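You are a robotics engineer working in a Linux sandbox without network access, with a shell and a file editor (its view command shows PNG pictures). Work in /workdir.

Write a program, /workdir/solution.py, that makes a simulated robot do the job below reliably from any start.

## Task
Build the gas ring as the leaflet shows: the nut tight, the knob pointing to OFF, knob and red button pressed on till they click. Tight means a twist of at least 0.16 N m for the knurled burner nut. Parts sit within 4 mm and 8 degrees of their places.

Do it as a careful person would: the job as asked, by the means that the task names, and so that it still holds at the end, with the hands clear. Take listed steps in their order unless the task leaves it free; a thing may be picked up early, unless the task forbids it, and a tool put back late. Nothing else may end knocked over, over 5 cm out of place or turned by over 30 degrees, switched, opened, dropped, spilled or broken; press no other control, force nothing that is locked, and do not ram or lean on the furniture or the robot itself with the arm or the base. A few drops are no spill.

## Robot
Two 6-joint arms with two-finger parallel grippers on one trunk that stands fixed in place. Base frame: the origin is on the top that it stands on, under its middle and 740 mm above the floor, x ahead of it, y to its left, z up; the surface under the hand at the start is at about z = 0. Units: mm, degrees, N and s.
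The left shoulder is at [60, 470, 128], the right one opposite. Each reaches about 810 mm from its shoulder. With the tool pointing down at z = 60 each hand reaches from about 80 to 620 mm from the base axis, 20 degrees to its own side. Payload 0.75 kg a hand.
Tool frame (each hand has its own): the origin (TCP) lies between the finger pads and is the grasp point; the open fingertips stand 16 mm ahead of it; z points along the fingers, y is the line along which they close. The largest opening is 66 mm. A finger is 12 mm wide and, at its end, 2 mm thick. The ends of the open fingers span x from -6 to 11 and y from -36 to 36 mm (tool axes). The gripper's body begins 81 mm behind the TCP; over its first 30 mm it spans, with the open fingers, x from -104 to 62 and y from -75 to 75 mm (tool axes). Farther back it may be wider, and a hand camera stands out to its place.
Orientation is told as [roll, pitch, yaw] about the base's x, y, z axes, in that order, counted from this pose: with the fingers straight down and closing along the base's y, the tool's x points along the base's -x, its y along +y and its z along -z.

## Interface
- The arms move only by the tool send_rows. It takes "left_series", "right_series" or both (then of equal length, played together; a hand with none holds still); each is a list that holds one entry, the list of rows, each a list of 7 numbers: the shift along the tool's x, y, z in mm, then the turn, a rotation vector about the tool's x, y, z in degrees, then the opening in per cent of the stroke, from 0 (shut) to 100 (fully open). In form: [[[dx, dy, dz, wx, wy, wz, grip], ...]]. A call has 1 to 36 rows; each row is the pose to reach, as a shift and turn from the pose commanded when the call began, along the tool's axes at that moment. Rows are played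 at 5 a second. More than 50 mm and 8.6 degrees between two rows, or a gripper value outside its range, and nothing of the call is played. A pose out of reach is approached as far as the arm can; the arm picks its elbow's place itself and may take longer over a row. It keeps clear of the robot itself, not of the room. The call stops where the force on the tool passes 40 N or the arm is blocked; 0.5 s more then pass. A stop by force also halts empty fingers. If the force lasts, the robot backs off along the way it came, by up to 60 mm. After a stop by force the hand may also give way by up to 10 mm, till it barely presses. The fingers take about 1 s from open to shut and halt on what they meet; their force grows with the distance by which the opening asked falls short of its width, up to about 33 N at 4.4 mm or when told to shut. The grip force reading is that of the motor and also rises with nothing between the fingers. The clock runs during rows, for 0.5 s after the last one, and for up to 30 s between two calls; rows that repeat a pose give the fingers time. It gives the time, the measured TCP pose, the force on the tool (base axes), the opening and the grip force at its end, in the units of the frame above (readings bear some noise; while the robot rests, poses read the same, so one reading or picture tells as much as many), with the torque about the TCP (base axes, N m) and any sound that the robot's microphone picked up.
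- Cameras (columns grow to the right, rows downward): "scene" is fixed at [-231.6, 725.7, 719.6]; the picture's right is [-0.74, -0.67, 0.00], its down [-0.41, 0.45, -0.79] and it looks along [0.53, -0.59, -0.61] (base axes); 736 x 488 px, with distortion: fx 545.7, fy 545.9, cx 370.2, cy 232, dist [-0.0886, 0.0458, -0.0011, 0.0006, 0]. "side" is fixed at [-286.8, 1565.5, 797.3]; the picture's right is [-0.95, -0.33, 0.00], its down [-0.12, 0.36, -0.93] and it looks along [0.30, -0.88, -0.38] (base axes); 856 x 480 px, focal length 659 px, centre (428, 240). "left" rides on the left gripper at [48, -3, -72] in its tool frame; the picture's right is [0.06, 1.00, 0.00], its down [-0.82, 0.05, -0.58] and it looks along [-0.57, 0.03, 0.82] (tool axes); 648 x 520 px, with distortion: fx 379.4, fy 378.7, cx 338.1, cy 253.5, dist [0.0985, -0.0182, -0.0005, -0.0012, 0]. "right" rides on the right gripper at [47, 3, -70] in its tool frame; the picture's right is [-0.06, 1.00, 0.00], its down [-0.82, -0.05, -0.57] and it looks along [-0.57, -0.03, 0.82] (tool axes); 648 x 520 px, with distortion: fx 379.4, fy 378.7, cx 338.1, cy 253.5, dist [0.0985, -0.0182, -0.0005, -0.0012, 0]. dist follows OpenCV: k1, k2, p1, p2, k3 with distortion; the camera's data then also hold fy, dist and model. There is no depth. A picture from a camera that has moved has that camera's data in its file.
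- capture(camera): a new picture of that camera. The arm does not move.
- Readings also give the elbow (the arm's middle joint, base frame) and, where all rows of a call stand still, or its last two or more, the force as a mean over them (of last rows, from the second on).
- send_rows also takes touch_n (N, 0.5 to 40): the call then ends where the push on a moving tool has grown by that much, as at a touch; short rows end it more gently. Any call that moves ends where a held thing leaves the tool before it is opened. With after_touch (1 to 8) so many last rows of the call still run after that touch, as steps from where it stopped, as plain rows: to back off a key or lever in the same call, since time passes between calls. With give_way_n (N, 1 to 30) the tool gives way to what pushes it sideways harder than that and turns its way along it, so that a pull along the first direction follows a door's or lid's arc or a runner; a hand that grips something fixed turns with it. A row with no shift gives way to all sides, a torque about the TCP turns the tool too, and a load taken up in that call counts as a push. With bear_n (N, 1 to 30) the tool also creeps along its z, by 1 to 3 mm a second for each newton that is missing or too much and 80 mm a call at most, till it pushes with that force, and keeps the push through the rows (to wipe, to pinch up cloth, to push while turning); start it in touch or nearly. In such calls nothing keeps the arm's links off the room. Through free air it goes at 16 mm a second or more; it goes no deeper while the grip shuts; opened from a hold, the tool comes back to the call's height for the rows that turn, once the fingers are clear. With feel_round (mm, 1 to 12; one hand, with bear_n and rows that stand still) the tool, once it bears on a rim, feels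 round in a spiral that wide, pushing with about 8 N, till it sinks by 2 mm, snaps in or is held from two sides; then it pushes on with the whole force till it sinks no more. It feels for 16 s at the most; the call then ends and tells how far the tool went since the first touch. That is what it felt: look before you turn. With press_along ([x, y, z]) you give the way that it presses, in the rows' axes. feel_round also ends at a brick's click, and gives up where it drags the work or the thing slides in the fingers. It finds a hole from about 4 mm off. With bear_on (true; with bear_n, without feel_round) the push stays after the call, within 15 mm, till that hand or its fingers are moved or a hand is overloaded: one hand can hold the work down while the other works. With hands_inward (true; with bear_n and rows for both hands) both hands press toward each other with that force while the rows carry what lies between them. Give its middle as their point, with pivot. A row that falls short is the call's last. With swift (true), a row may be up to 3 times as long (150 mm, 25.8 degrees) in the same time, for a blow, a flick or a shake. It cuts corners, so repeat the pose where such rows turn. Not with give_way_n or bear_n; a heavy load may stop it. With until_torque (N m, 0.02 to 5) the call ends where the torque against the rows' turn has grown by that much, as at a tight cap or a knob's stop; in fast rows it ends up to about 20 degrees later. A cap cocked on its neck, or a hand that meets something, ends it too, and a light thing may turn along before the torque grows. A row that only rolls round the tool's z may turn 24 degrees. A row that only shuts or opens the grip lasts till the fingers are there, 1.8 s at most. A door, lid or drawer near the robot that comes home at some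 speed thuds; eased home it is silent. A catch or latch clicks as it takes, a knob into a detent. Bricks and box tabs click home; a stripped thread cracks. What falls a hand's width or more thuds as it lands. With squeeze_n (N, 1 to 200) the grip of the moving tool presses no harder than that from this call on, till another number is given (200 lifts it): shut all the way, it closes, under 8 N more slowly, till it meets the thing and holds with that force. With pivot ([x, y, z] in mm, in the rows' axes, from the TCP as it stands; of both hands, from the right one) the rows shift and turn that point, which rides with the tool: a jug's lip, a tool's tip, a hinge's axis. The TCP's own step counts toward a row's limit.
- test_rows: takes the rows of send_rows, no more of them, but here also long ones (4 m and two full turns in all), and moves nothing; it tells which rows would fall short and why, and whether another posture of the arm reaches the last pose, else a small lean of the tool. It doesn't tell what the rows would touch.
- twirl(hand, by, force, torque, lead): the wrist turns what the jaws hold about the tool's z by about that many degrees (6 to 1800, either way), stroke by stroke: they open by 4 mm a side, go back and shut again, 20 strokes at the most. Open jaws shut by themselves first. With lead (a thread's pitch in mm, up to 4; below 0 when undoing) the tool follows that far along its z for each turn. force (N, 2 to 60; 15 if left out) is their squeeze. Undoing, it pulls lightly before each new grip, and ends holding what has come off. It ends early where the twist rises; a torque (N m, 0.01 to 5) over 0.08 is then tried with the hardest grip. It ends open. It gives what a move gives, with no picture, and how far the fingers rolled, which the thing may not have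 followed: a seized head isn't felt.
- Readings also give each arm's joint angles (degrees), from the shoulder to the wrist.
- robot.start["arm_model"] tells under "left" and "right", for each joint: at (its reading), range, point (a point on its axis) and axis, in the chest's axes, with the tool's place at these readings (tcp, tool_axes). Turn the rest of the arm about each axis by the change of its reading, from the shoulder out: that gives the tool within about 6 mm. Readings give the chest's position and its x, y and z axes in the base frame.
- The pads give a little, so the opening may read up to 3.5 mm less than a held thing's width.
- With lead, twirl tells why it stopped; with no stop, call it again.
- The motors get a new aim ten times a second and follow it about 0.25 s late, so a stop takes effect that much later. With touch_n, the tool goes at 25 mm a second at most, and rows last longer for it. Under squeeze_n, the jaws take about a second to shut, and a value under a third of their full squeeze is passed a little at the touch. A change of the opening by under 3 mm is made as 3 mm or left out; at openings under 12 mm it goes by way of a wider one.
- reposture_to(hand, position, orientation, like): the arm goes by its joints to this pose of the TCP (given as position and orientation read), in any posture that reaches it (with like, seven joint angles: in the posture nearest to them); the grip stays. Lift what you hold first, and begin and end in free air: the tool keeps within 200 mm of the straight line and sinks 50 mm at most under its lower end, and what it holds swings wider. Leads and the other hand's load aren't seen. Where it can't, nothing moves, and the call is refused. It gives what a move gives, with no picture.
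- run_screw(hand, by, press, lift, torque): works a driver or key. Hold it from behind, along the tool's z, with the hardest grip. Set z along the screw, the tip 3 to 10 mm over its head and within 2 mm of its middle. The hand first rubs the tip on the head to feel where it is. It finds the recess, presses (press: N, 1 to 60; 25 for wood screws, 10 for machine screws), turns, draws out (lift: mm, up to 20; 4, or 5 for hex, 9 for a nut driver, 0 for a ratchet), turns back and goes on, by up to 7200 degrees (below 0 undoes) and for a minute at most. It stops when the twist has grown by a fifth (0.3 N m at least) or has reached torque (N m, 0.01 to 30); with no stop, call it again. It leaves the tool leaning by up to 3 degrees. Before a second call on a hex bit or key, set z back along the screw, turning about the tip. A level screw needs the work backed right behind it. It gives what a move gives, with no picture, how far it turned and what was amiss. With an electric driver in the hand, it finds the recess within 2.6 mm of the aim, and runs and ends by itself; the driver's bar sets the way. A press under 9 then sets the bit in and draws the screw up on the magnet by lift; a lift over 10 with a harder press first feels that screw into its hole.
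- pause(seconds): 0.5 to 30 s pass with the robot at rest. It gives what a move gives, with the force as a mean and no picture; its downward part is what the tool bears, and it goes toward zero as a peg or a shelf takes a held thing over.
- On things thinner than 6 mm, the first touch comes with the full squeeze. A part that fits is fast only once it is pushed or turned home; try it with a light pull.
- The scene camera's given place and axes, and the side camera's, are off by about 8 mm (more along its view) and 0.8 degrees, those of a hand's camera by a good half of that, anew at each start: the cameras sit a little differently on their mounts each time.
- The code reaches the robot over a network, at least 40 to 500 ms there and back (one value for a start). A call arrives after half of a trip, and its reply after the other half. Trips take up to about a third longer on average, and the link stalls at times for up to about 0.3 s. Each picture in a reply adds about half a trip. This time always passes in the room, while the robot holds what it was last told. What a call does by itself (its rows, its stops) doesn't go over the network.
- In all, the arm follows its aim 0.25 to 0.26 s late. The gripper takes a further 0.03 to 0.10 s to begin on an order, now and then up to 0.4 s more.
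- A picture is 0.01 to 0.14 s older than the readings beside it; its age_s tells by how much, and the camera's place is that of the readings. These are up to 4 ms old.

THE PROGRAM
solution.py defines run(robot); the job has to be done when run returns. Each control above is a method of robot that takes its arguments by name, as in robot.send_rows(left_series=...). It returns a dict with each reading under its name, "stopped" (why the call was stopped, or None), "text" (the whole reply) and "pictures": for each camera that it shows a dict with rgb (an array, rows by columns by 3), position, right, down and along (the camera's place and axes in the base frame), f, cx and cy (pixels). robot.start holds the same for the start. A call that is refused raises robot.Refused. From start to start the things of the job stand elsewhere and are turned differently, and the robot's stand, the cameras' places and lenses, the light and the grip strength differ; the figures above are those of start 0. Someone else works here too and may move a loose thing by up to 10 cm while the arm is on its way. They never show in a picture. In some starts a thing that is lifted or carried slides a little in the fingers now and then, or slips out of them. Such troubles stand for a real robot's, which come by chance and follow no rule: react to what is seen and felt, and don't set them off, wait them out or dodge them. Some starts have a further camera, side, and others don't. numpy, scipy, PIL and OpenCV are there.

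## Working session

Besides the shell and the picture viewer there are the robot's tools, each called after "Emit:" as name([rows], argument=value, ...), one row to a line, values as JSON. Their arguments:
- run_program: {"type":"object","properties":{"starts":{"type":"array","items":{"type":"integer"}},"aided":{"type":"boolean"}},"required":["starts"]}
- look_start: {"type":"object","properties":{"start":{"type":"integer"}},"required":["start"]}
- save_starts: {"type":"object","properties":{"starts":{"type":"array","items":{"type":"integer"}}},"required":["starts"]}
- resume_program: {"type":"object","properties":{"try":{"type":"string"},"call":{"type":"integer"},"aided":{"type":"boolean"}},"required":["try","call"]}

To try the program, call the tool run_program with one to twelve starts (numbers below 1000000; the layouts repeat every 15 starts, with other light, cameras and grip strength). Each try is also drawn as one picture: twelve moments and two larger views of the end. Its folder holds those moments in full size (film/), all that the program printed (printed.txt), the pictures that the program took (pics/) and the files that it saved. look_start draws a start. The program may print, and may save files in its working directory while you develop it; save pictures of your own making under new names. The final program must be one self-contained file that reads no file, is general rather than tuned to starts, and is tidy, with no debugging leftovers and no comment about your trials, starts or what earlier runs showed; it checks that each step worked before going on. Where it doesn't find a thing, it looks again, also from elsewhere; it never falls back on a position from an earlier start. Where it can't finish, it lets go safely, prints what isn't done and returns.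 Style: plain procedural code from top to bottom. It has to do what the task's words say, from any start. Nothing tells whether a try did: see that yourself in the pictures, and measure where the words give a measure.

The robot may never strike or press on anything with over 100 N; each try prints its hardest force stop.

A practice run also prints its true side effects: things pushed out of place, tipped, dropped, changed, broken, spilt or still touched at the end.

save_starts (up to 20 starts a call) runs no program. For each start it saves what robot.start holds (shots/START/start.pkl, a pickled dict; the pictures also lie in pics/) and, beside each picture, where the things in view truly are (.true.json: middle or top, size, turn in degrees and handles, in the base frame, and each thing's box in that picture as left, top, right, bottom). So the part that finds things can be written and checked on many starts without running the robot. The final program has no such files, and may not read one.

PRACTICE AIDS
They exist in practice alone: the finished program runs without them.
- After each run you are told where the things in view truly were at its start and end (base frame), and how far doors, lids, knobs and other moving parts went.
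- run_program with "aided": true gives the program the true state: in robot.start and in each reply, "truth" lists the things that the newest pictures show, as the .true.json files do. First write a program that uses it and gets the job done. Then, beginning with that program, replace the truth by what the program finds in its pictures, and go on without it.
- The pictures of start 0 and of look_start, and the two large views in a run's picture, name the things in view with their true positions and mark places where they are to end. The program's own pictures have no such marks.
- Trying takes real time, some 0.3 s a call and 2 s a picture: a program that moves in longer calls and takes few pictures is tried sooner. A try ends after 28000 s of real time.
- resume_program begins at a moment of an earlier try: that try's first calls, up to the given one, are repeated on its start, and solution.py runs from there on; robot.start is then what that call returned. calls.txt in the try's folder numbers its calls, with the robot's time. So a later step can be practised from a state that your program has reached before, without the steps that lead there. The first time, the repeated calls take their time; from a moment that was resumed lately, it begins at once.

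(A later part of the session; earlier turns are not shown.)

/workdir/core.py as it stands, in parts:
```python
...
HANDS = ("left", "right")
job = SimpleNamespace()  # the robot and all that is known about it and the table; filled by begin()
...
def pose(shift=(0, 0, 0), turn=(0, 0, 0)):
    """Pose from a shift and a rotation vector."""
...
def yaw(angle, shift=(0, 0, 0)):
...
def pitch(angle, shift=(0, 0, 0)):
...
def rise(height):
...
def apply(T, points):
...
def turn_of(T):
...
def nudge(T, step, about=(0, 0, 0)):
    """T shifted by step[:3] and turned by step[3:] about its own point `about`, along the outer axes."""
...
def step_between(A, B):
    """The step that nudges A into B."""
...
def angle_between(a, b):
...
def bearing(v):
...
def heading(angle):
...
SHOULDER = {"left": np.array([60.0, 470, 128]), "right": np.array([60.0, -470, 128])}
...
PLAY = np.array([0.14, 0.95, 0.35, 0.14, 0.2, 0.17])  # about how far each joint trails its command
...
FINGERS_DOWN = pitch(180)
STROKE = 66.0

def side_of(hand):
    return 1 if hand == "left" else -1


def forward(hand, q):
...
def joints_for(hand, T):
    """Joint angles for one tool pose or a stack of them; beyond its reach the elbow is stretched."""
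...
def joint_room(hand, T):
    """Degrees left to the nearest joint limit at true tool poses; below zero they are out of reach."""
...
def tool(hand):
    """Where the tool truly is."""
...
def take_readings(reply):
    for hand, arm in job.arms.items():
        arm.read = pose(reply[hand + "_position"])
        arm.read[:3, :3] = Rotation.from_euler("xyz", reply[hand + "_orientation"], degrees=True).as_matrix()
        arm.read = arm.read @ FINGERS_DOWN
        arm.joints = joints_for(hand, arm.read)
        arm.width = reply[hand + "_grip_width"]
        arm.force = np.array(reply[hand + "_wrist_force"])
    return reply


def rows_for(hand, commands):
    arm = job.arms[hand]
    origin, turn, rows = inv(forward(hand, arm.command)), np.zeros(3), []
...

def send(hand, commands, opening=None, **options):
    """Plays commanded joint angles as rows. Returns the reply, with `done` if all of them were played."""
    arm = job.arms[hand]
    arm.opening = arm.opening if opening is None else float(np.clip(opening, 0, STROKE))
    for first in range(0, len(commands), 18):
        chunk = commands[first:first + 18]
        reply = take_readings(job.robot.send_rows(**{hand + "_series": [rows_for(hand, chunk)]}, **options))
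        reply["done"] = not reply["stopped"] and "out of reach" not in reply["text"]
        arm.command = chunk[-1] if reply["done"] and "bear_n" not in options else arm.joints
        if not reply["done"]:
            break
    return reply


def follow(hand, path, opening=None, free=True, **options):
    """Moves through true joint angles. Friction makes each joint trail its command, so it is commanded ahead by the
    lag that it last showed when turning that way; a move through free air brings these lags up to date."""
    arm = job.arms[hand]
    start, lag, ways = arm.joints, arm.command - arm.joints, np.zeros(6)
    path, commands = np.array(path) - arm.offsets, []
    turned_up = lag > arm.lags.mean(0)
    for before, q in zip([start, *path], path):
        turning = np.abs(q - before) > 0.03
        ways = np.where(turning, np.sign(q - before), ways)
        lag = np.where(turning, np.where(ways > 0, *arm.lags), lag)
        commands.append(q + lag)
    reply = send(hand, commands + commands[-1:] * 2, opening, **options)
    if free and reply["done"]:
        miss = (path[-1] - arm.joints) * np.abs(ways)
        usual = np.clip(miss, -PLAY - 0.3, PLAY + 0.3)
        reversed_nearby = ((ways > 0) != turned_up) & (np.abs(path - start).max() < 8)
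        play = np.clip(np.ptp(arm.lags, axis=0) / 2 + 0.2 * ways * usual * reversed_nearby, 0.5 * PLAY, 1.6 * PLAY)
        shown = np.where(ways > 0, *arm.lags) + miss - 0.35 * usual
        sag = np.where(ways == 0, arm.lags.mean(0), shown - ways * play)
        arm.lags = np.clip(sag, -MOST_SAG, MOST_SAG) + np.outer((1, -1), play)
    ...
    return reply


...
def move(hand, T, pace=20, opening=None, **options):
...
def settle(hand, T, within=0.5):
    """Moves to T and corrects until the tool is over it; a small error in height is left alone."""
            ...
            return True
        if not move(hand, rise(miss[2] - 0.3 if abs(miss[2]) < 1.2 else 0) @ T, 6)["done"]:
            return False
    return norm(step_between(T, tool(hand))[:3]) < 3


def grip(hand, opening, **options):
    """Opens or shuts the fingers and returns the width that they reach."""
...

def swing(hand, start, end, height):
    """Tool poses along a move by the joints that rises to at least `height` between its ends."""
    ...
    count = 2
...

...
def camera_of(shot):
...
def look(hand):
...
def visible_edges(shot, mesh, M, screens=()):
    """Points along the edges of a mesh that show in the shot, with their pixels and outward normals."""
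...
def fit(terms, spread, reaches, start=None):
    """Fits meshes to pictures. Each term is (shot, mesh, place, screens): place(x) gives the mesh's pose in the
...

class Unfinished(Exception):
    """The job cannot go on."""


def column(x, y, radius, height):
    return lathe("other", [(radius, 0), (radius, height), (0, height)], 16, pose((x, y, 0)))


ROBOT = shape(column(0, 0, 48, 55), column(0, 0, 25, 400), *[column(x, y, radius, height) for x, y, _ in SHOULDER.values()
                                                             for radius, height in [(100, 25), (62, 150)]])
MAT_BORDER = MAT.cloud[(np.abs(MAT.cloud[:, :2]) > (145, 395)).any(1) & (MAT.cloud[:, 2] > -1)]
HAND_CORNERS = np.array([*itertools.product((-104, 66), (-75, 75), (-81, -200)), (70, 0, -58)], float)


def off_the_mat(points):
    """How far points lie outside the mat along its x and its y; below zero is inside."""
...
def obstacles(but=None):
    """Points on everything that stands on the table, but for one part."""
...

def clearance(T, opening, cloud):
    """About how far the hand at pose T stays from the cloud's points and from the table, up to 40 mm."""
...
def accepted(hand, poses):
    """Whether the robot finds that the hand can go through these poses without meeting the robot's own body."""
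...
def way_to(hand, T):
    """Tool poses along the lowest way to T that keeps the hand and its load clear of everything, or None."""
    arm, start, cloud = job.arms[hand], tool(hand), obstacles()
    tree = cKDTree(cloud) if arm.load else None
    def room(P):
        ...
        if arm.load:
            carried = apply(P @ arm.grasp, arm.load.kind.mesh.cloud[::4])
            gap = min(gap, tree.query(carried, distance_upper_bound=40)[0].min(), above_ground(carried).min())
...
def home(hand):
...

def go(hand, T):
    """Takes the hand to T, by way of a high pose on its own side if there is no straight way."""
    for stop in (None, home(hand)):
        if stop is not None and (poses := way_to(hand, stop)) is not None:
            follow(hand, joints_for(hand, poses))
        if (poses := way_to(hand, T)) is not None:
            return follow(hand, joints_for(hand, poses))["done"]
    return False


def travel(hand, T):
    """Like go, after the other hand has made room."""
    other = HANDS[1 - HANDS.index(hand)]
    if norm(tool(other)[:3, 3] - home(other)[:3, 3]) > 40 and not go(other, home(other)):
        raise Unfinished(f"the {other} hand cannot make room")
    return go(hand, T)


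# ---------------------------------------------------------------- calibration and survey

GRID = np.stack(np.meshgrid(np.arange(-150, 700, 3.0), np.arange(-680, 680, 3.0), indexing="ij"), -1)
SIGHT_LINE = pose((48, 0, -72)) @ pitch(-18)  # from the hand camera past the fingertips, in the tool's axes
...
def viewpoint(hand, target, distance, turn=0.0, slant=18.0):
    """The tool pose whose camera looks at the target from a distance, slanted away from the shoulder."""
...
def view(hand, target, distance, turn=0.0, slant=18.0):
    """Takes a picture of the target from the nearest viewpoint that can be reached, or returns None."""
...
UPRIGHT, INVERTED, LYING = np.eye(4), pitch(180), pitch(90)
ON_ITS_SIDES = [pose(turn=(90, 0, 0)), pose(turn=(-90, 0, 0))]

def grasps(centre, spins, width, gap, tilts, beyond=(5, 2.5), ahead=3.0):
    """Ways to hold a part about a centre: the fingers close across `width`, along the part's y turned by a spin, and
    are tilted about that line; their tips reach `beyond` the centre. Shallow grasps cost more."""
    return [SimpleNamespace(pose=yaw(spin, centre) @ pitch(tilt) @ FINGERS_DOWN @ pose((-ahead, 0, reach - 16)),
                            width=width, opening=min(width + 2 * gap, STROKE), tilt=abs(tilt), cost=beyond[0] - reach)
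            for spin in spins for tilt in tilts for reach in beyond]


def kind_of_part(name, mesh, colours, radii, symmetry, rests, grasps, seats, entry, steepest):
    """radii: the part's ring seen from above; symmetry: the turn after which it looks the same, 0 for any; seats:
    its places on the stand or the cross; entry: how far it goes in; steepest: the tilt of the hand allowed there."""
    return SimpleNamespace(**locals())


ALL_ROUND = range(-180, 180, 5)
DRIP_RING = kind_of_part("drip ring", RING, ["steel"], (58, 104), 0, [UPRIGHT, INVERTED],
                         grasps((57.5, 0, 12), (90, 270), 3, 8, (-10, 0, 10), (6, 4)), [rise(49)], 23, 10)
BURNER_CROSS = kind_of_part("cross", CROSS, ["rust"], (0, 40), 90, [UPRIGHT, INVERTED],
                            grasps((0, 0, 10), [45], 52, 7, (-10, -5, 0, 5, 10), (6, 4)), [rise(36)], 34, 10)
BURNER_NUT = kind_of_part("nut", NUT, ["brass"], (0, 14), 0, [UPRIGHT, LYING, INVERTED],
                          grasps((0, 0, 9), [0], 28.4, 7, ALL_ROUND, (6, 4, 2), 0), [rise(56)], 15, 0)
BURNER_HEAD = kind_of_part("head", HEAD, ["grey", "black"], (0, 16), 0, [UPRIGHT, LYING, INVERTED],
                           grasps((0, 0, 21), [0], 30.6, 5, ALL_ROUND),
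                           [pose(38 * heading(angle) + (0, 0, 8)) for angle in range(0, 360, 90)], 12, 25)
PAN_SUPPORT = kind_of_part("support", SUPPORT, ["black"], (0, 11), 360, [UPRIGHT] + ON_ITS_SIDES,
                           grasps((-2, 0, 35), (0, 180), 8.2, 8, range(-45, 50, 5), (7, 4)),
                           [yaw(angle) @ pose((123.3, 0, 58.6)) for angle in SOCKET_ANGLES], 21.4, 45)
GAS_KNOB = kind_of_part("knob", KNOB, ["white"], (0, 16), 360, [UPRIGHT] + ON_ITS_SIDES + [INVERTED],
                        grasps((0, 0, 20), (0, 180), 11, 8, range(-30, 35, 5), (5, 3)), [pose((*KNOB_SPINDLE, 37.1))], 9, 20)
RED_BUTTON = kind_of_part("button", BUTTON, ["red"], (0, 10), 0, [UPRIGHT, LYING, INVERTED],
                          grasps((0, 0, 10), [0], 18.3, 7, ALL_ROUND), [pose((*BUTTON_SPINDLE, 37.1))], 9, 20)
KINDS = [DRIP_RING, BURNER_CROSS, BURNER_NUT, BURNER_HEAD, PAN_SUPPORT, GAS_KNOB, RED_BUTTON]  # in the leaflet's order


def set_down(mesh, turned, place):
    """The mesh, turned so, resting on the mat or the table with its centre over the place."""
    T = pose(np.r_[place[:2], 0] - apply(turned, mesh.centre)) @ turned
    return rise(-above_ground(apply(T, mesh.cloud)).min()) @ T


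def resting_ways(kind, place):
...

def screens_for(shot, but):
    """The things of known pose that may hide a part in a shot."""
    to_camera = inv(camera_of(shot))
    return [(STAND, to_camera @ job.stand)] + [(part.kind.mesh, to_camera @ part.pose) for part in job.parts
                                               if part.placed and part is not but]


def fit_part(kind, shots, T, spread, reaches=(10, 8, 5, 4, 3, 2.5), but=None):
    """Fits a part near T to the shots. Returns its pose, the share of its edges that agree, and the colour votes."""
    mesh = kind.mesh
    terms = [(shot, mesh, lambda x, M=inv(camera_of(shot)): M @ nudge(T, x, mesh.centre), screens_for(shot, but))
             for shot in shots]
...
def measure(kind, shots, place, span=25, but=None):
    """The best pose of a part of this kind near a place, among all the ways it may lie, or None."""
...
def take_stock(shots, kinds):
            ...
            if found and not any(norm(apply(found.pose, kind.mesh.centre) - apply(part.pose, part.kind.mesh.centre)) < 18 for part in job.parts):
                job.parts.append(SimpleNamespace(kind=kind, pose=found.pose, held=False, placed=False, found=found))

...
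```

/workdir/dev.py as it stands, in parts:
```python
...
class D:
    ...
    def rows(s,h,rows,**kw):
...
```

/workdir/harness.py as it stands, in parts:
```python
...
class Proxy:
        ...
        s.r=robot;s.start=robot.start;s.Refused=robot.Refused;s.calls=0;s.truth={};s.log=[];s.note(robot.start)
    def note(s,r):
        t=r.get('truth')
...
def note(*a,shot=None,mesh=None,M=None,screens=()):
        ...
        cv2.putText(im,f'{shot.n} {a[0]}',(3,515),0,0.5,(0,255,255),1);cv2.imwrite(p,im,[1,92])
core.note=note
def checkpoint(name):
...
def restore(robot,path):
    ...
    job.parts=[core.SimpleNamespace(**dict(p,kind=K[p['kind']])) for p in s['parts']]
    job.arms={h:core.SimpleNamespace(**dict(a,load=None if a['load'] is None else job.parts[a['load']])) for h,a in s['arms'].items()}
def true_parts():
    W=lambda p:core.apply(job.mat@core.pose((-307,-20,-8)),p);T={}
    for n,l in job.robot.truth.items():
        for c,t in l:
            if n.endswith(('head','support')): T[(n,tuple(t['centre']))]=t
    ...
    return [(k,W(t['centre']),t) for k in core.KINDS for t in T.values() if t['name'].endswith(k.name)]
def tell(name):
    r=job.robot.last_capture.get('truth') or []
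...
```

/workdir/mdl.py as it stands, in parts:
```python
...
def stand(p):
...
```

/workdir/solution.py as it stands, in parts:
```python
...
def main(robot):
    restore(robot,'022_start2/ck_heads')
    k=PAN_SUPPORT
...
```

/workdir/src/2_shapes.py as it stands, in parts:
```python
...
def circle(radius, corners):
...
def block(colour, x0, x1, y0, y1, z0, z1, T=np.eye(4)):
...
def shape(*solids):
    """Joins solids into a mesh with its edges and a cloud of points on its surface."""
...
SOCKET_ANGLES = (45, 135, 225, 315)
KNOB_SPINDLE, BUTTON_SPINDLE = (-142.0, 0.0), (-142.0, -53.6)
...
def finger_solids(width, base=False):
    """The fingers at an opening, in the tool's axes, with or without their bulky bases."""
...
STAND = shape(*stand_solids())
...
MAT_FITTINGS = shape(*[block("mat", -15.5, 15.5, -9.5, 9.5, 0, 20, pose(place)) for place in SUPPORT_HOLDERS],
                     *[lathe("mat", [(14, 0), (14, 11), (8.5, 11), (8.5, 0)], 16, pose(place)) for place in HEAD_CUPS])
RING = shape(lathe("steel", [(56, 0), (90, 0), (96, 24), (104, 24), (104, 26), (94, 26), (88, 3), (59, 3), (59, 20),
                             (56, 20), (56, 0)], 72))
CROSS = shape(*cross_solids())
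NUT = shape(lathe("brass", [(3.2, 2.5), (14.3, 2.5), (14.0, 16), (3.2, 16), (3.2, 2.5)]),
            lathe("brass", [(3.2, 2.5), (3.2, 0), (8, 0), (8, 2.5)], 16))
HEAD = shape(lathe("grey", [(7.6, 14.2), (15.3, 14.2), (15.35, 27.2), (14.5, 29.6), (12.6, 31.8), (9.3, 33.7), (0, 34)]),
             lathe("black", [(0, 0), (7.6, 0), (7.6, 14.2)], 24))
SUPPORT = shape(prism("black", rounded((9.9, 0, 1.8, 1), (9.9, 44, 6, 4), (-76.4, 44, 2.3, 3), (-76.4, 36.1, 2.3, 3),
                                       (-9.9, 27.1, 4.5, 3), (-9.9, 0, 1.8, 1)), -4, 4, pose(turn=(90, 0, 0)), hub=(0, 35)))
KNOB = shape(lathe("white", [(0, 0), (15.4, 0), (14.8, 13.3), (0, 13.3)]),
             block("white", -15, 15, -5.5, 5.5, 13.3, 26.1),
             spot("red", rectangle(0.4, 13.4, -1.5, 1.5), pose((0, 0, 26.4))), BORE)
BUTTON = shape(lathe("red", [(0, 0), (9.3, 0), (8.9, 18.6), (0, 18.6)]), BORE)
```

```bash
cd /workdir; cp -r src old/src_ctx3; python - <<'E'
s=open('src/2_shapes.py').read()
s=s.replace('(-9.9, 0, 1.8, 1)), -4, 4, pose(turn=(90, 0, 0)), hub=(0, 35)))','(-9.9, 0, 1.8, 1)), -4.4, 4.4, pose(turn=(90, 0, 0)), hub=(0, 35)))')
open('src/2_shapes.py','w').write(s)

s=open('src/3_arms.py').read()
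s=s.replace('''def side_of(hand):
    return 1 if hand == "left" else -1
''','''class Unfinished(Exception):
    """The job cannot go on."""


class Setback(Exception):
    """A step has gone wrong, and can be tried again."""


def side_of(hand):
    return 1 if hand == "left" else -1


def other(hand):
    return "right" if hand == "left" else "left"
''')
s=s.replace('''        arm.force = np.array(reply[hand + "_wrist_force"])
    return reply
''','''        arm.force = np.array(reply[hand + "_wrist_force"])
        if arm.load:
            arm.load.pose = tool(hand) @ arm.seating
    job.clicks += "click" in reply["text"].lower()
    return reply
''')
a=s.index('def send(');b=s.index('def follow(')
s=s[:a]+'''def in_short_steps(hand, commands):
    """The commands, with more put between those that lie too far apart for one row."""
    steps = []
    for before, after in zip([job.arms[hand].command, *commands], commands):
        change = step_between(forward(hand, before), forward(hand, after))
        only_rolls = np.allclose(before[:5], after[:5])
        count = int(max(norm(change[:3]) / 45, norm(change[3:]) / (22 if only_rolls else 8))) + 1
        steps += list(np.linspace(before, after, count + 1)[1:])
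    return steps


def send(hand, commands, opening=None, **options):
    """Plays commanded joint angles as rows. Returns the reply, with `done` if all of them were played."""
    arm, commands = job.arms[hand], in_short_steps(hand, commands)
    arm.opening = arm.opening if opening is None else float(np.clip(opening, 0, STROKE))
    for first in range(0, len(commands), 18):
        chunk = commands[first:first + 18]
        reply = take_readings(job.robot.send_rows(**{hand + "_series": [rows_for(hand, chunk)]}, **options))
        reply["done"] = not reply["stopped"] and "out of reach" not in reply["text"]
        arm.command = chunk[-1] if reply["done"] and "bear_n" not in options else arm.joints
        if arm.load and arm.width < 0.4 * arm.grasp.width:
            part, arm.load = arm.load, None
            part.held = False
            raise Setback(f"the {part.kind.name} has slipped out of the fingers")
        if not reply["done"]:
            break
    return reply


'''+s[b:]
s=s.replace('''        if not move(hand, rise(miss[2] - 0.3 if abs(miss[2]) < 1.2 else 0) @ T, 6)["done"]:
            return False
''','''        held_up = attempt > 1 and norm(miss[:3]) > 5
        if held_up or not move(hand, rise(miss[2] - 0.3 if abs(miss[2]) < 1.2 else 0) @ T, 6)["done"]:
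            return False
''')
s=s.replace('''def swing(''','''def roll(hand, angle, pace=20, **options):
    """Turns the last joint alone to an angle. Returns whether it got there."""
    command = job.arms[hand].command
    count = int(abs(angle - command[5]) / pace) + 1
    return send(hand, list(np.linspace(command, np.r_[command[:5], angle], count + 1)[1:]), **options)["done"]


def bear_down(hand, force, rows=2, **options):
    """Presses straight down with a force."""
    return send(hand, [job.arms[hand].command] * rows, bear_n=force, press_along=(-tool(hand)[2, :3]).tolist(), **options)


def swing(''')
open('src/3_arms.py','w').write(s)

s=open('src/5_room.py').read()
s=s.replace('''class Unfinished(Exception):
    """The job cannot go on."""


''','')
s=s.replace('''HAND_CORNERS =''','''HAND_BODY = shape(block("other", -104, 62, -75, 75, -200, -81), block("other", 30, 70, -25, 25, -110, -58),
                  block("other", -21, 36, -55, 55, -81, -42))
HAND_CORNERS =''')
s=s.replace('''def clearance(T''','''def hand_cloud(T, opening):
    return apply(T, np.r_[shape(*finger_solids(opening, base=True)).cloud, HAND_BODY.cloud[::11]])


def arm_cloud(hand):
    """Points on a hand and on what it holds."""
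    arm = job.arms[hand]
    load = [apply(arm.load.pose, arm.load.kind.mesh.cloud)] if arm.load else []
    return np.concatenate([hand_cloud(tool(hand), arm.width), *load])


def clearance(T''')
s=s.replace("arm, start, cloud = job.arms[hand], tool(hand), obstacles()","arm, start, cloud = job.arms[hand], tool(hand), np.r_[obstacles(), arm_cloud(other(hand))]")
s=s.replace("P @ arm.grasp","P @ arm.seating")
a=s.index('def go(')
s=s[:a]+'''def go(hand, T):
    """Takes the hand to T; if there is no straight way, then from higher up or from a high pose on its own side."""
    for stop in (None, rise(60) @ tool(hand), home(hand)):
        if stop is not None and (poses := way_to(hand, stop)) is not None:
            follow(hand, joints_for(hand, poses))
        if (poses := way_to(hand, T)) is not None:
            return follow(hand, joints_for(hand, poses))["done"]
    return False


def go_home(hand):
    return norm(step_between(tool(hand), home(hand))) < 40 or go(hand, home(hand))


def travel(hand, T):
    """Like go, after the other hand has made room."""
    go_home(other(hand))
    return go(hand, T)
'''
open('src/5_room.py','w').write(s)

s=open('src/7_parts.py').read()
a=s.index('def grasps(');b=s.index('def set_down(')
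s=s[:a]+'''def grasps(centre, spins, width, gap, tilts, beyond=(5, 2.5), ahead=3.0):
    """Ways to hold a part about a centre: the fingers close across `width`, along the part's y turned by a spin, and
    are tilted about that line; their tips reach `beyond` the centre. Shallow grasps cost more."""
    return [SimpleNamespace(pose=yaw(spin, centre) @ pitch(tilt) @ FINGERS_DOWN @ pose((-ahead, 0, reach - 16)),
                            width=width, opening=min(width + 2 * gap, STROKE), cost=(beyond[0] - reach) / 3)
            for spin in spins for tilt in tilts for reach in beyond]


ALL_ROUND, FROM_BELOW = range(-180, 180, 10), range(75, 290, 15)

# radii: the part's ring seen from above; symmetry: the turn after which it looks the same, 0 for any; rests: how it
# may lie; seats: its places on the stand or the cross; entry and stop: how high over its seat it meets the mouth, and
# where it stops unless it is screwed or pressed; steepest: the tilt of the hand allowed there.
DRIP_RING = SimpleNamespace(
    name="drip ring", mesh=RING, colours=["steel"], radii=(58, 104), symmetry=0, rests=[UPRIGHT, INVERTED],
    grasps=grasps((57.5, 0, 12), (90, 270), 3, 8, (-10, 0, 10), (6, 4)) + grasps((73.5, 0, 5), (90, 270), 35, 8, [180]),
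    seats=[rise(49)], entry=23, stop=0, steepest=12)
BURNER_CROSS = SimpleNamespace(
    name="cross", mesh=CROSS, colours=["rust"], radii=(0, 40), symmetry=90, rests=[UPRIGHT, INVERTED],
    grasps=grasps((0, 0, 10), [45], 52, 7, (-10, -5, 0, 5, 10, 170, 180, 190), (6, 4)),
    seats=[rise(36)], entry=17, stop=0, steepest=12)
BURNER_NUT = SimpleNamespace(
    name="nut", mesh=NUT, colours=["brass"], radii=(0, 14), symmetry=0, rests=[UPRIGHT, LYING, INVERTED],
    grasps=grasps((0, 0, 9), [0], 28.4, 7, ALL_ROUND, (6, 4, 2), 0),
    seats=[rise(56)], entry=14, stop=6, steepest=22)
BURNER_HEAD = SimpleNamespace(
    name="head", mesh=HEAD, colours=["grey", "black"], radii=(0, 16), symmetry=0, rests=[UPRIGHT, LYING, INVERTED],
    grasps=grasps((0, 0, 21), [0], 30.6, 5, ALL_ROUND),
    seats=[pose(38 * heading(angle) + (0, 0, 8)) for angle in range(0, 360, 90)], entry=12, stop=0, steepest=25)
PAN_SUPPORT = SimpleNamespace(
    name="support", mesh=SUPPORT, colours=["black"], radii=(0, 11), symmetry=360, rests=[UPRIGHT] + ON_ITS_SIDES,
    grasps=(grasps((-2, 0, 35), (0, 180), 8.6, 8, range(-45, 50, 5), (7, 4))
            + grasps((0, 0, 10), (90, 270), 19.8, 7, FROM_BELOW, (3, 1.5))),
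    seats=[yaw(angle) @ pose((123.3, 0, 58.6)) for angle in SOCKET_ANGLES], entry=21.4, stop=0, steepest=46)
GAS_KNOB = SimpleNamespace(
    name="knob", mesh=KNOB, colours=["white"], radii=(0, 16), symmetry=360, rests=[UPRIGHT, *ON_ITS_SIDES, INVERTED],
    grasps=(grasps((0, 0, 20), (0, 180), 11, 8, range(-30, 35, 5), (5, 3))
            + grasps((0, 0, 6), range(0, 360, 15), 30.3, 6, FROM_BELOW, [4])),
    seats=[pose((*KNOB_SPINDLE, 37.1))], entry=9, stop=4, steepest=20)
RED_BUTTON = SimpleNamespace(
    name="button", mesh=BUTTON, colours=["red"], radii=(0, 10), symmetry=0, rests=[UPRIGHT, LYING, INVERTED],
    grasps=grasps((0, 0, 11), [0], 18.3, 7, ALL_ROUND, (6, 3)) + grasps((0, 0, 5), [0], 18.3, 7, FROM_BELOW, (4, 2)),
    seats=[pose((*BUTTON_SPINDLE, 37.1))], entry=9, stop=4, steepest=20)
KINDS = [DRIP_RING, BURNER_CROSS, BURNER_NUT, BURNER_HEAD, PAN_SUPPORT, GAS_KNOB, RED_BUTTON]  # in the leaflet's order


'''+s[b:]
a=s.index('def screens_for(');b=s.index('def fit_part(')
s=s[:a]+'''def screens_for(shot, but):
    """The things of known pose that may hide a part in a shot."""
    things = [(STAND, job.stand), (MAT_FITTINGS, job.mat)]
    things += [(part.kind.mesh, part.pose) for part in job.parts if (part.seat is not None or part.held) and part is not but]
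    beside = other(shot.hand)
    if norm(tool(beside)[:3, 3] - home(beside)[:3, 3]) > 40:
        things.append((shape(*finger_solids(job.arms[beside].width, base=True)), tool(beside)))
    return [(mesh, inv(camera_of(shot)) @ T) for mesh, T in things]


'''+s[b:]
s=s.replace("held=False, placed=False, found=found","held=False, seat=None, found=found")
open('src/7_parts.py','w').write(s)
E
rm src/8_handling.py src/9_run.py
cat > src/8_planning.py <<'E'
# ---------------------------------------------------------------- choosing how to move a part

BACK_OFF = 65  # how far the hand stays back from a grasp to look at the part
ATTITUDES = np.array([yaw(a) @ pitch(b) @ yaw(c) for a in range(0, 360, 20) for b in range(10, 180, 20)
                      for c in range(0, 360, 20)])


def tilt_of(T):
    """How far a tool pose, or a stack of them, leans from pointing down."""
    return np.degrees(np.arccos(np.clip(-T[..., 2, 2], -1, 1)))


def turns_of(kind, T):
    """The poses in which a part looks as it does in T."""
    return np.array([T @ yaw(angle) for angle in range(0, 360, kind.symmetry or 10)])


def nearest_turn(kind, T, like):
    """T turned about its own axis, as far as the part's symmetry allows, to lie like the other pose."""
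    angle = bearing((inv(T) @ like)[:3, 0])
    return T @ yaw(kind.symmetry * round(angle / kind.symmetry) if kind.symmetry else angle)


def base_of(kind):
    """The mesh and the pose of what a part of this kind sits on."""
    if kind is BURNER_HEAD:
        return CROSS, next(part.pose for part in job.parts if part.kind is BURNER_CROSS)
    return STAND, job.stand


def strain(hand, tools):
    """What it costs the arm to work at each of these tool poses; infinite where it cannot."""
    room = np.min([joint_room(hand, T) for T in (tools, tools @ rise(-BACK_OFF), rise(55) @ tools)], axis=0)
    return np.where(room > 0, (tilt_of(tools) / 25) ** 2 + (np.maximum(25 - room, 0) / 12) ** 2, np.inf)


def crowding(T, opening, cloud):
    """What it costs that the hand has little room on its way in to T; infinite where it has none."""
    gap = 5
    for back in (0, 25, BACK_OFF):
        gap = min(gap, clearance(T @ rise(-back), opening, cloud) - back / 8)
        if gap < -0.5:
            return np.inf
    return ((5 - gap) / 3) ** 2


def holds(hand, part, T, choice, steepest=60):
    """The ways, cheapest first, in which a hand can hold a part that lies as T with one of the grasps in `choice`."""
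    poses, cloud, found = turns_of(part.kind, T), obstacles(part), []
    distance = norm(cloud - apply(T, part.kind.mesh.centre), axis=1)
    near = distance < part.kind.radii[1] + 70
    cloud = np.r_[cloud[near], cloud[~near & (distance < 400)][::7]]
    for grasp in choice:
        tools = poses @ grasp.pose
        costs = strain(hand, tools) + grasp.cost
        found += [SimpleNamespace(hand=hand, grasp=grasp, pose=poses[k],
                                  cost=costs[k] + crowding(tools[k], grasp.opening, cloud))
                  for k in np.nonzero(np.isfinite(costs) & (tilt_of(tools) < steepest))[0]]
    return sorted((hold for hold in found if np.isfinite(hold.cost)), key=lambda hold: hold.cost)


def one_per_grasp(found):
    """The cheapest of these holds for each grasp, cheapest first."""
    return sorted({id(hold.grasp): hold for hold in found[::-1]}.values(), key=lambda hold: hold.cost)


def clear_of_body(hold, refused):
    """Whether the hand can get to a hold and lift the part without meeting the robot's own body. `refused` gathers
    the tool poses at which it cannot, so that the like are not asked about again."""
    hand, T = hold.hand, hold.pose @ hold.grasp.pose
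    if min(norm(T[:2, 3] - axis[:2]) for axis in (*SHOULDER.values(), np.zeros(2))) > 220:
        return True
    if any(hand == known and norm(step_between(T, P)) < 14 for known, P in refused):
        return False
    if accepted(hand, [*swing(hand, tool(hand), T @ rise(-BACK_OFF), 220), T, rise(55) @ T]):
        return True
    refused.append((hand, T))
    return False


def second_grasp(kind, first, leaves):
    """The cheapest grasp among the holds in `leaves` that a hand can take while the other has the first grasp, with
    its cost; the grasp is None if there is none."""
    giver, best = hand_cloud(first.pose, first.width), (np.inf, None)
    for leave in one_per_grasp(leaves)[:10]:
        taker = hand_cloud(np.eye(4), leave.grasp.width)
        for T in turns_of(kind, np.eye(4))[::1 if kind.symmetry else 3] @ leave.grasp.pose:
            cost = leave.cost + 3 * crowding(T, leave.grasp.opening + 3, giver) if leave.cost < best[0] else np.inf
            if cost < best[0]:
                cost += 3 * crowding(first.pose, first.opening, apply(T, taker))
            if cost < best[0]:
                best = (cost, SimpleNamespace(**{**vars(leave.grasp), "pose": T}))
    return best


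def meeting_pose(giver, first, second):
    """A pose in free air at which one hand can offer a part with the first grasp and the other take it, or None."""
    cloud, best = obstacles()[::3], (np.inf, None)
    for height, y, x in itertools.product((140, 180, 220, 260), (230, 120, 0, -120, -230), (240, 330)):
        poses = pose((x, y * side_of(giver), height)) @ ATTITUDES
        costs = strain(giver, poses @ first.pose) + strain(other(giver), poses @ second.pose) + (height - y / 4) / 40
        for k in np.argsort(costs)[:8]:
            if costs[k] < best[0] and all(clearance(poses[k] @ grasp.pose @ rise(-back), STROKE, cloud) > 25
                                          for grasp in (first, second) for back in (0, BACK_OFF)):
                best = (costs[k], poses[k])
    return best[1]


def first_hold(part, goal):
    """How to pick a part up so that it can be put at the goal, by the same hand or else by the other one."""
    kind, refused = part.kind, []
    takes = {hand: holds(hand, part, part.pose, kind.grasps) for hand in HANDS}
    leaves = {hand: holds(hand, part, goal, kind.grasps, kind.steepest) for hand in HANDS}
    rest = {(leave.hand, id(leave.grasp)): leave.cost for hand in HANDS for leave in one_per_grasp(leaves[hand])}
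    direct = [(take.cost + rest[hand, id(take.grasp)], take) for hand in HANDS for take in takes[hand]
              if (hand, id(take.grasp)) in rest]
    for cost, take in sorted(direct, key=lambda option: option[0]):
        if cost < 20 and clear_of_body(take, refused):
            note('plan direct', take.hand, cost, tilt_of(take.pose @ take.grasp.pose))
            return take
    for hand in HANDS:
        rest.update({(hand, id(take.grasp)): second_grasp(kind, take.grasp, leaves[other(hand)])[0]
                     for take in one_per_grasp(takes[hand])[:30]})
    passing = [(take.cost + rest.get((hand, id(take.grasp)), np.inf), take) for hand in HANDS for take in takes[hand]]
    for cost, take in sorted(passing + direct, key=lambda option: option[0]):
        if np.isfinite(cost) and clear_of_body(take, refused):
            note('plan passing', take.hand, cost, tilt_of(take.pose @ take.grasp.pose))
            return take
    raise Setback(f"there is no way to take the {kind.name} as it lies")
E
cat > src/9_handling.py <<'E'
# ---------------------------------------------------------------- taking and placing

HOVER = 30  # how high over the mouth of its seat a part arrives
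SLIDING = [3, 0.6, 3, 1, 6, 1.5]  # how far a part may shift and turn in the fingers, in the tool's axes


def watch(hand, target, avoid):
    """Takes a hand to where its camera sees the target from the side of the other hand's fingers, clear of that hand
    and of the tool pose to avoid. Returns whether it got there."""
    closing = tool(other(hand))[:3, 1]
    cloud = np.r_[obstacles()[::3], arm_cloud(other(hand)), hand_cloud(avoid, STROKE)]
    options = []
    for distance, turn, slant in itertools.product((210, 250, 290), range(-90, 91, 15), (45, 55, 65)):
        T = viewpoint(hand, target, distance, turn, slant)
        aside = np.degrees(np.arccos(abs((T @ SIGHT_LINE)[:3, 2] @ closing)))
        room = joint_room(hand, T)
        if room > 3 and clearance(T, STROKE, cloud) > 25:
            options.append(((aside / 35) ** 2 + distance / 100 + (turn / 70) ** 2 + (max(20 - room, 0) / 12) ** 2, T))
    return any(go(hand, T) for _, T in sorted(options, key=lambda option: option[0])[:4])


def sight(part, hands, spread, seat=None):
    """Fits a part, and what it is to sit on, to new pictures; the first hand is the one that handles it and the spread
    is along its tool's axes. Updates the part's pose. Returns how well it fits, with the pose of its seat."""
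    kind, shots, T = part.kind, [look(hand) for hand in hands], tool(hands[0])
    local = inv(T) @ part.pose
    pivot = apply(inv(local), (3, 0, 10)) if part.held else kind.mesh.centre
    base_mesh, base = base_of(kind)

    def to_camera(shot, x):
        return inv(camera_of(shot) if shot is shots[0] else nudge(camera_of(shot), x[6:12]))

    def part_at(x):
        return T @ nudge(local, x[:6], pivot)

    def base_at(x):
        return nudge(base, x[12:], seat[:3, 3])

    terms = [(shot, kind.mesh, lambda x, shot=shot: to_camera(shot, x) @ part_at(x), screens_for(shot, part)) for shot in shots]
    if seat is not None:
        terms += [(shot, base_mesh, lambda x, shot=shot: to_camera(shot, x) @ base_at(x),
                   [screen for screen in screens_for(shot, None) if screen[0] is not base_mesh]) for shot in shots]
    x, agreement = fit(terms, [*spread, 1, 1, 1, 0.3, 0.3, 0.3, 2, 2, 1, 0.2, 0.2, 1.5], (16, 12, 8, 6, 4, 3, 3))
    for (shot, mesh, place, screens), each in zip(terms, agreement): note(None, shot=shot, mesh=mesh, M=place(x), screens=screens, tag=f'{kind.name} {each}', base=mesh is base_mesh)
    part.pose = part_at(x)
    if part.held:
        job.arms[hands[0]].seating = inv(T) @ part.pose
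    seen = SimpleNamespace(agreement=pooled(agreement[:len(shots)]))
    if seat is not None:
        seen.goal = nearest_turn(kind, base_at(x) @ seat, part.pose)
        seen.base_agreement = pooled(agreement[len(shots):])
        seen.miss = step_between(seen.goal, part.pose)
        if seen.base_agreement > 0.5:
            follow_base(kind, base_at(x))
    note('sight', [s.n for s in shots], x[:6], x[6:9], x[12:] if seat is not None else '', agreement[:, 0], agreement[:, 1].astype(int), 'miss', getattr(seen, 'miss', ''))
    tell(part)
    return seen


def pooled(agreement):
    return agreement[:, 0] @ agreement[:, 1] / (agreement[:, 1].sum() + 5)


def follow_base(kind, seen):
    """Takes note of where the base of this kind of part was seen; what sits on it has moved along."""
    base = base_of(kind)[1]
    change = yaw(bearing(seen[:3, 0]), np.r_[seen[:2, 3], base[2, 3]]) @ inv(yaw(bearing(base[:3, 0]), base[:3, 3]))
    for part in job.parts:
        if part.seat is not None and (kind is not BURNER_HEAD or part.kind in (BURNER_CROSS, BURNER_HEAD)):
            part.pose = change @ part.pose
    if kind is not BURNER_HEAD:
        job.stand = change @ job.stand


def close_on(part, hand, grasp, expected, spread):
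    """From its place back from the grasp, the hand looks at the part, goes in and shuts on it."""
    arm, kind = job.arms[hand], part.kind
    for back in (22, 0):
        shot = look(hand)
        found = fit_part(kind, [shot], expected, spread, (16, 12, 8, 5, 4, 3), but=part)
        note('before grip', step_between(expected, found.pose), found.agreement, found.fill, shot=shot, mesh=kind.mesh, M=inv(camera_of(shot)) @ found.pose)
        if found.agreement < 0.35 or found.fill < 0:
            move(hand, expected @ grasp.pose @ rise(-BACK_OFF), 10)
            raise Setback(f"the {kind.name} is not where it was")
        expected = found.pose
        T = expected @ grasp.pose
        move(hand, T @ rise(-back - 4), 6, grasp.opening, free=back > 0)
        arrived = settle(hand, T @ rise(-back), 1.5 if back else 1.0)
    width = grip(hand, 0, squeeze_n=200) if arrived else STROKE
    note('grip', width, step_between(T, tool(hand)))
    if abs(width - grasp.width + 0.4) > min(3.5, 0.5 * grasp.width):
        withdraw(hand, grasp.opening)
        raise Setback(f"the fingers have not closed on the {kind.name}")
    seating = inv(tool(hand)) @ expected
    return pose((0, -apply(seating @ grasp.pose, (3, 0, 10))[1], 0)) @ seating


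def take_over(hand, part, grasp, seating):
    arm = job.arms[hand]
    arm.load, arm.grasp, arm.seating, part.held = part, grasp, seating, True


def present_grasp(hand):
    """The grasp as it is now that the part has settled in the fingers."""
    arm = job.arms[hand]
    return SimpleNamespace(**{**vars(arm.grasp), "pose": inv(arm.seating)})


def withdraw(hand, opening):
    """Opens the fingers and backs away along them."""
    grip(hand, opening)
    T = tool(hand)
    move(hand, T @ rise(-25), 6, free=False)
    move(hand, T @ rise(-BACK_OFF), 15)
    grip(hand, STROKE)


def let_go(hand):
    arm = job.arms[hand]
    arm.load.held, arm.load = False, None
    withdraw(hand, arm.grasp.opening)


def pick(part, hold):
    """Takes the part and lifts it."""
    hand = hold.hand
    if not travel(hand, hold.pose @ hold.grasp.pose @ rise(-BACK_OFF)):
        raise Setback(f"the {hand} hand cannot get to the {part.kind.name}")
    take_over(hand, part, hold.grasp, close_on(part, hand, hold.grasp, hold.pose, [3, 3, 1.5, 1, 1, 2]))
    in_holder = part.kind is PAN_SUPPORT and part.pose[2, 2] > 0.95
    move(hand, pose(part.pose[:3, 2] * 25 if in_holder else (0, 0, 10)) @ tool(hand), 5, free=False)
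    move(hand, rise(30 if in_holder else 40) @ tool(hand), 10)


def pass_over(giver, goal):
    """Passes the held part to the other hand, which takes it so that it can put it at the goal."""
    part, taker = job.arms[giver].load, other(giver)
    kind, first = part.kind, present_grasp(giver)
    leaves = holds(taker, part, goal, kind.grasps, kind.steepest)
    second = second_grasp(kind, first, leaves)[1]
    T = meeting_pose(giver, first, second) if second else None
    if T is None or not travel(giver, T @ first.pose) or not go(taker, part.pose @ second.pose @ rise(-BACK_OFF - 40)):
        raise Setback(f"the {kind.name} cannot be passed to the {taker} hand")
    sight(part, (giver, taker), SLIDING)
    second = second_grasp(kind, present_grasp(giver), leaves)[1] or second
    if not go(taker, part.pose @ second.pose @ rise(-BACK_OFF)):
        raise Setback(f"the {taker} hand cannot get to the {kind.name}")
    seating = close_on(part, taker, second, part.pose, [2, 2, 1.5, 1, 1, 1])
    job.arms[giver].load = None
    take_over(taker, part, second, seating)
    withdraw(giver, first.opening)


def carry(hand, seat):
    """Brings the held part over its seat, in the other hand if need be. Returns the hand that holds it there."""
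    part = job.arms[hand].load
    kind = part.kind
    goal = base_of(kind)[1] @ seat
    for _ in range(3):
        for leave in holds(hand, part, goal, [present_grasp(hand)], kind.steepest + 6)[:3]:
            if travel(hand, rise(kind.entry + HOVER) @ leave.pose @ leave.grasp.pose):
                return hand
        pass_over(hand, goal)
        hand = other(hand)
    raise Setback(f"the {kind.name} cannot be brought to its place")


def insert(hand, seat):
    """Lowers the held part into its seat, watched by both cameras, until it is seen to be in. Returns the hands that
    watch it."""
    arm, part = job.arms[hand], job.arms[hand].load
    kind = part.kind
    mouth = (rise(kind.entry + 12) @ base_of(kind)[1] @ seat)[:3, 3]
    hands = (hand, other(hand)) if watch(other(hand), mouth, rise(-kind.entry - HOVER) @ tool(hand)) else (hand,)
    for attempt in range(5):
        for height, within in [(kind.entry + 10, 1.0), (kind.entry + 2.5, 0.4)]:
            seen = sight(part, hands, SLIDING, seat)
            if min(seen.agreement, seen.base_agreement) < 0.35:
                raise Setback(f"the {kind.name} or its place cannot be made out")
            goal = seen.goal @ inv(arm.seating)
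            settle(hand, rise(height) @ goal, within)
        where(hand, goal, 'over')
        move(hand, rise(max(kind.entry - 7, kind.stop - 1)) @ goal, 3, free=False)
        where(hand, goal, 'mouth')
        if step_between(goal, tool(hand))[2] > kind.entry - 2.5:
            bear_down(hand, 6, feel_round=3 + attempt)
            where(hand, goal, 'felt')
        height = step_between(goal, tool(hand))[2]
        if kind.stop + 1 < height < kind.entry - 2:
            move(hand, rise(kind.stop - 1 - height) @ tool(hand), 3, free=False)
            where(hand, goal, 'down')
        if sight(part, hands, SLIDING, seat).miss[2] < min(kind.stop + 4, kind.entry - 2):
            return hands
        move(hand, rise(kind.entry + 12 - step_between(goal, tool(hand))[2]) @ tool(hand), 5, free=False)
    raise Setback(f"the {kind.name} does not go in")


def press_home(hand):
    """Presses the held part on until it clicks."""
    clicks = job.clicks
    for force in (20, 30):
        bear_down(hand, force, 12)
        note('pressed', force, job.clicks - clicks, job.arms[hand].force)
        if job.clicks > clicks:
            return True
    return False


def tighten(nut):
    """Runs the nut down its stud stroke by stroke with a light grip, then twists it tight with a hard one."""
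    def grasp_at(hand, angle):
        T = yaw(0, nut.pose[:3, 3]) @ rise(21) @ FINGERS_DOWN
        return T @ yaw(angle + job.arms[hand].offsets[5] - joints_for(hand, T)[5])

    hand = max(HANDS, key=lambda hand: joint_room(hand, grasp_at(hand, 0)))
    if not travel(hand, grasp_at(hand, -150) @ rise(-BACK_OFF)):
        raise Setback("no hand can get to the nut")
    snug, tight = False, 0
    for stroke in range(18):
        begin = -40 if snug else -150
        roll(hand, begin)
        shot = look(hand)
        nut.pose = fit_part(BURNER_NUT, [shot], nut.pose, [1.5, 1.5, 2, 0.3, 0.3, 0.1], but=nut).pose
        note('nut', (inv(job.stand) @ nut.pose)[:3, 3], shot=shot, mesh=NUT, M=inv(camera_of(shot)) @ nut.pose)
        tell(nut)
        if stroke == 0:
            move(hand, grasp_at(hand, begin) @ rise(-4), 6, 42)
        settle(hand, grasp_at(hand, begin), 0.7)
        if abs(grip(hand, 0, squeeze_n=200 if snug else 12) - 28) > 3.5:
            break
        if snug:
            snug = not roll(hand, begin + 50, 3, until_torque=0.22)
            if snug:
                roll(hand, job.arms[hand].command[5] + 20, 3)
                tight += 1
        else:
            move(hand, rise(-1.5) @ tool(hand), free=False)
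            snug = not roll(hand, 150, until_torque=0.1)
        note('stroke', snug, tight, job.arms[hand].joints[5])
        grip(hand, 42, squeeze_n=200)
        if tight == 2:
            break
    withdraw(hand, 42)
    if tight < 2:
        raise Setback("the nut has not come tight")
    return hand


def set_aside(hand):
    """Puts the held part down on a free spot of the table."""
    arm, part = job.arms[hand], job.arms[hand].load
    mesh, tree = part.kind.mesh, cKDTree(obstacles()[:, :2])
    spots = GRID[::8, ::8][job.table[::8, ::8]]
    spots = spots[tree.query(spots)[0] > norm(mesh.vertices - mesh.centre, axis=1).max() + 25]
    spots = spots[np.argsort(norm(spots - (290, 260 * side_of(hand)), axis=1))]
    move(hand, rise(40) @ tool(hand), 6, free=False)
    for spot, angle in itertools.product(spots[:60], (0, 45, -45, 90, -90, 180)):
        T = set_down(mesh, yaw(angle) @ pose(turn=turn_of(part.pose)), spot) @ inv(arm.seating)
        if (np.isfinite(strain(hand, T) + crowding(T, arm.grasp.opening, obstacles())) and travel(hand, rise(40) @ T)):
            move(hand, T, 4, free=False)
            return let_go(hand)
    raise Unfinished(f"there is no room to put the {part.kind.name} down")
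E
cat > src/a_run.py <<'E'
# ---------------------------------------------------------------- the job

def begin(robot):
    vars(job).clear()
    job.robot, job.stand, job.mat = robot, None, None
    job.parts, job.scenery, job.clicks = [], [], 0
    job.arms = {hand: SimpleNamespace(offsets=np.zeros(6), lags=np.array([PLAY, -PLAY]), opening=STROKE, mount=None,
                                      tones=[], load=None) for hand in HANDS}
    take_readings(robot.start)
    for hand, arm in job.arms.items():
        arm.command = arm.joints
        look(hand)


def close_views(centre, distance):
    """Two pictures of a point from different sides, by the nearer hand if it can take them."""
    shots = []
    for hand, turn in itertools.product(sorted(HANDS, key=lambda hand: norm(centre - SHOULDER[hand])), (35, -35)):
        if len(shots) < 2 and (shot := view(hand, centre, distance, turn, 30)):
            shots.append(shot)
    return shots


def inspect(part):
    """Measures a loose part from near by. Returns whether it is there."""
    centre = apply(part.pose, part.kind.mesh.centre)
    shots = close_views(centre, 200 + 1.2 * part.kind.radii[1])
    found = measure(part.kind, shots, centre, 30, part) if shots else None
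    if found:
        part.pose = found.pose
        for s in shots: note('inspect', part.kind.name, found.pose[:3, 3], 180 - tilt_of(found.pose), found.agreement, found.fill, shot=s, mesh=part.kind.mesh, M=inv(camera_of(s)) @ found.pose)
    return bool(found)


def next_part(kind):
    for part in job.parts:
        if part.kind is kind and part.seat is None and inspect(part):
            return part
    raise Unfinished(f"no loose {kind.name} was found")


def install(kind, seat):
    part = next_part(kind)
    hold = first_hold(part, base_of(kind)[1] @ seat)
    pick(part, hold)
    hand = carry(hold.hand, seat)
    hands = insert(hand, seat)
    if kind in (GAS_KNOB, RED_BUTTON) and not press_home(hand):
        raise Setback(f"the {kind.name} has not clicked")
    let_go(hand)
    seen = sight(part, hands, [3] * 6, seat)
    part.seat = seat
    if kind is BURNER_NUT:
        tighten(part)
E
python - <<'E'
s=open('harness.py').read()
a=s.index('def note(');b=s.index('core.note=note')
s=s[:a]+'''def note(*a,shot=None,mesh=None,M=None,screens=(),tag=None,base=False):
    f=lambda v:(f'{v:.2f}' if isinstance(v,(float,np.floating)) else str(np.round(v,2 if np.abs(v).max(initial=0)<1.01 else 1)) if isinstance(v,np.ndarray) else str(v))
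    if a[0] is not None: print(f'[{job.robot.calls}]'+(f'#{shot.n}' if shot else ''),' '.join(' '.join(map(f,a)).split()),flush=True)
    if shot is not None:
        os.makedirs('vis',exist_ok=True);p=f'vis/{shot.n:03d}.jpg'
        im=cv2.imread(p) if os.path.exists(p) else np.ascontiguousarray(shot.image[...,::-1])
        if mesh is not None:
            for x,y in core.visible_edges(shot,mesh,M,screens).pixels: cv2.circle(im,(int(x*16),int(y*16)),8,(255,0,255) if base else (0,255,255),-1,cv2.LINE_AA,4)
        if not base: cv2.putText(im,f'{shot.n} {tag or a[0]}',(3,515),0,0.5,(0,255,255),1)
        cv2.imwrite(p,im,[1,92])
def where(h,G,txt):
    a=job.arms[h];note(txt,core.step_between(G@a.seating,core.tool(h)@a.seating),'F',a.force,'w',a.width)
def tell(part):
    r=job.robot.last_capture.get('truth') or [];W=core.inv(job.mat@core.pose((-307,-20,-8)));c=core.apply(W@part.pose,part.kind.mesh.centre)
    r=[t for t in r if t['name'].endswith(part.kind.name)]
    if r:
        t=min(r,key=lambda t:core.norm(c-t['centre']));print('      truth',*map(int,t['centre']),'yaw',t['yaw'],'tilt',t['tilt'],'| mine',np.round(c,1),round(core.bearing((W@part.pose)[:3,0]),1),round(180-core.tilt_of(part.pose),1))
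core.where=where;core.tell=tell
'''+s[b:]
s=s[:s.index('def tell(name)')]
s=s.replace('''    job.arms={h:core.SimpleNamespace(**dict(a,load=None if a['load'] is None else job.parts[a['load']])) for h,a in s['arms'].items()}
''','''    job.arms={h:core.SimpleNamespace(**dict(a,load=None if a['load'] is None else job.parts[a['load']])) for h,a in s['arms'].items()}
    job.clicks=0
    for p in job.parts:
        if not hasattr(p,'seat'): p.seat=np.eye(4) if p.placed else None
''')
open('harness.py','w').write(s)
E
python build.py; cat > t17.py <<'E'
import time,harness,core
from core import *
class Rb:
    calls=0
    def test_rows(s,**k): return dict(text='')
harness.restore(Rb(),'022_start2/ck_heads')
for k in (PAN_SUPPORT,GAS_KNOB,RED_BUTTON):
  part=next(p for p in job.parts if p.kind is k)
  for seat in k.seats:
    t=time.time();h=first_hold(part,job.stand@seat);print(time.time()-t)
for k,rests in ((BURNER_HEAD,(UPRIGHT,LYING,INVERTED)),(RED_BUTTON,(LYING,INVERTED)),(PAN_SUPPORT,ON_ITS_SIDES+[INVERTED]),(GAS_KNOB,ON_ITS_SIDES+[INVERTED]),(BURNER_NUT,(LYING,INVERTED)),(BURNER_CROSS,[INVERTED]),(DRIP_RING,[INVERTED])):
  part=next(p for p in job.parts if p.kind is k);keep=part.pose
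  if k in (BURNER_NUT,BURNER_CROSS,DRIP_RING): job.parts=[p for p in job.parts if KINDS.index(p.kind)<=KINDS.index(k)]
  for r in rests:
    part.pose=set_down(k.mesh,yaw(30)@r,np.array([300,290]));t=time.time();seat=k.seats[0]
    goal=base_of(k)[1]@seat
    if k is BURNER_HEAD: goal=keep
    try: h=first_hold(part,goal)
    except Setback as e: print(e);continue
    c,g=second_grasp(k,h.grasp,holds(other(h.hand),part,goal,k.grasps,k.steepest));t1=time.time()
    if g is None: print(k.name,'no second');continue
    T=meeting_pose(h.hand,h.grasp,g)
    print('  ',k.name,round(t1-t,1),round(time.time()-t1,1),c,'angle',angle_between(g.pose[:3,2],h.grasp.pose[:3,2]),None if T is None else (T[:3,3],joints_for(h.hand,T@h.grasp.pose).round(),joints_for(other(h.hand),T@g.pose).round()))
  part.pose=keep
E
python t17.py
```

```text
Traceback (most recent call last):
  File "/workdir/t17.py", line 1, in <module>
    import time,harness,core
  File "/workdir/harness.py", line 10
    f=lambda v:(f'{v:.2f}' if isinstance(v,(float,np.floating)) else str(np.round(v,2 if np.abs(v).max(initial=0)<1.01 else 1)) if isinstance(v,np.ndarray) else str(v))
    ^
IndentationError: expected an indented block after function definition on line 9
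```

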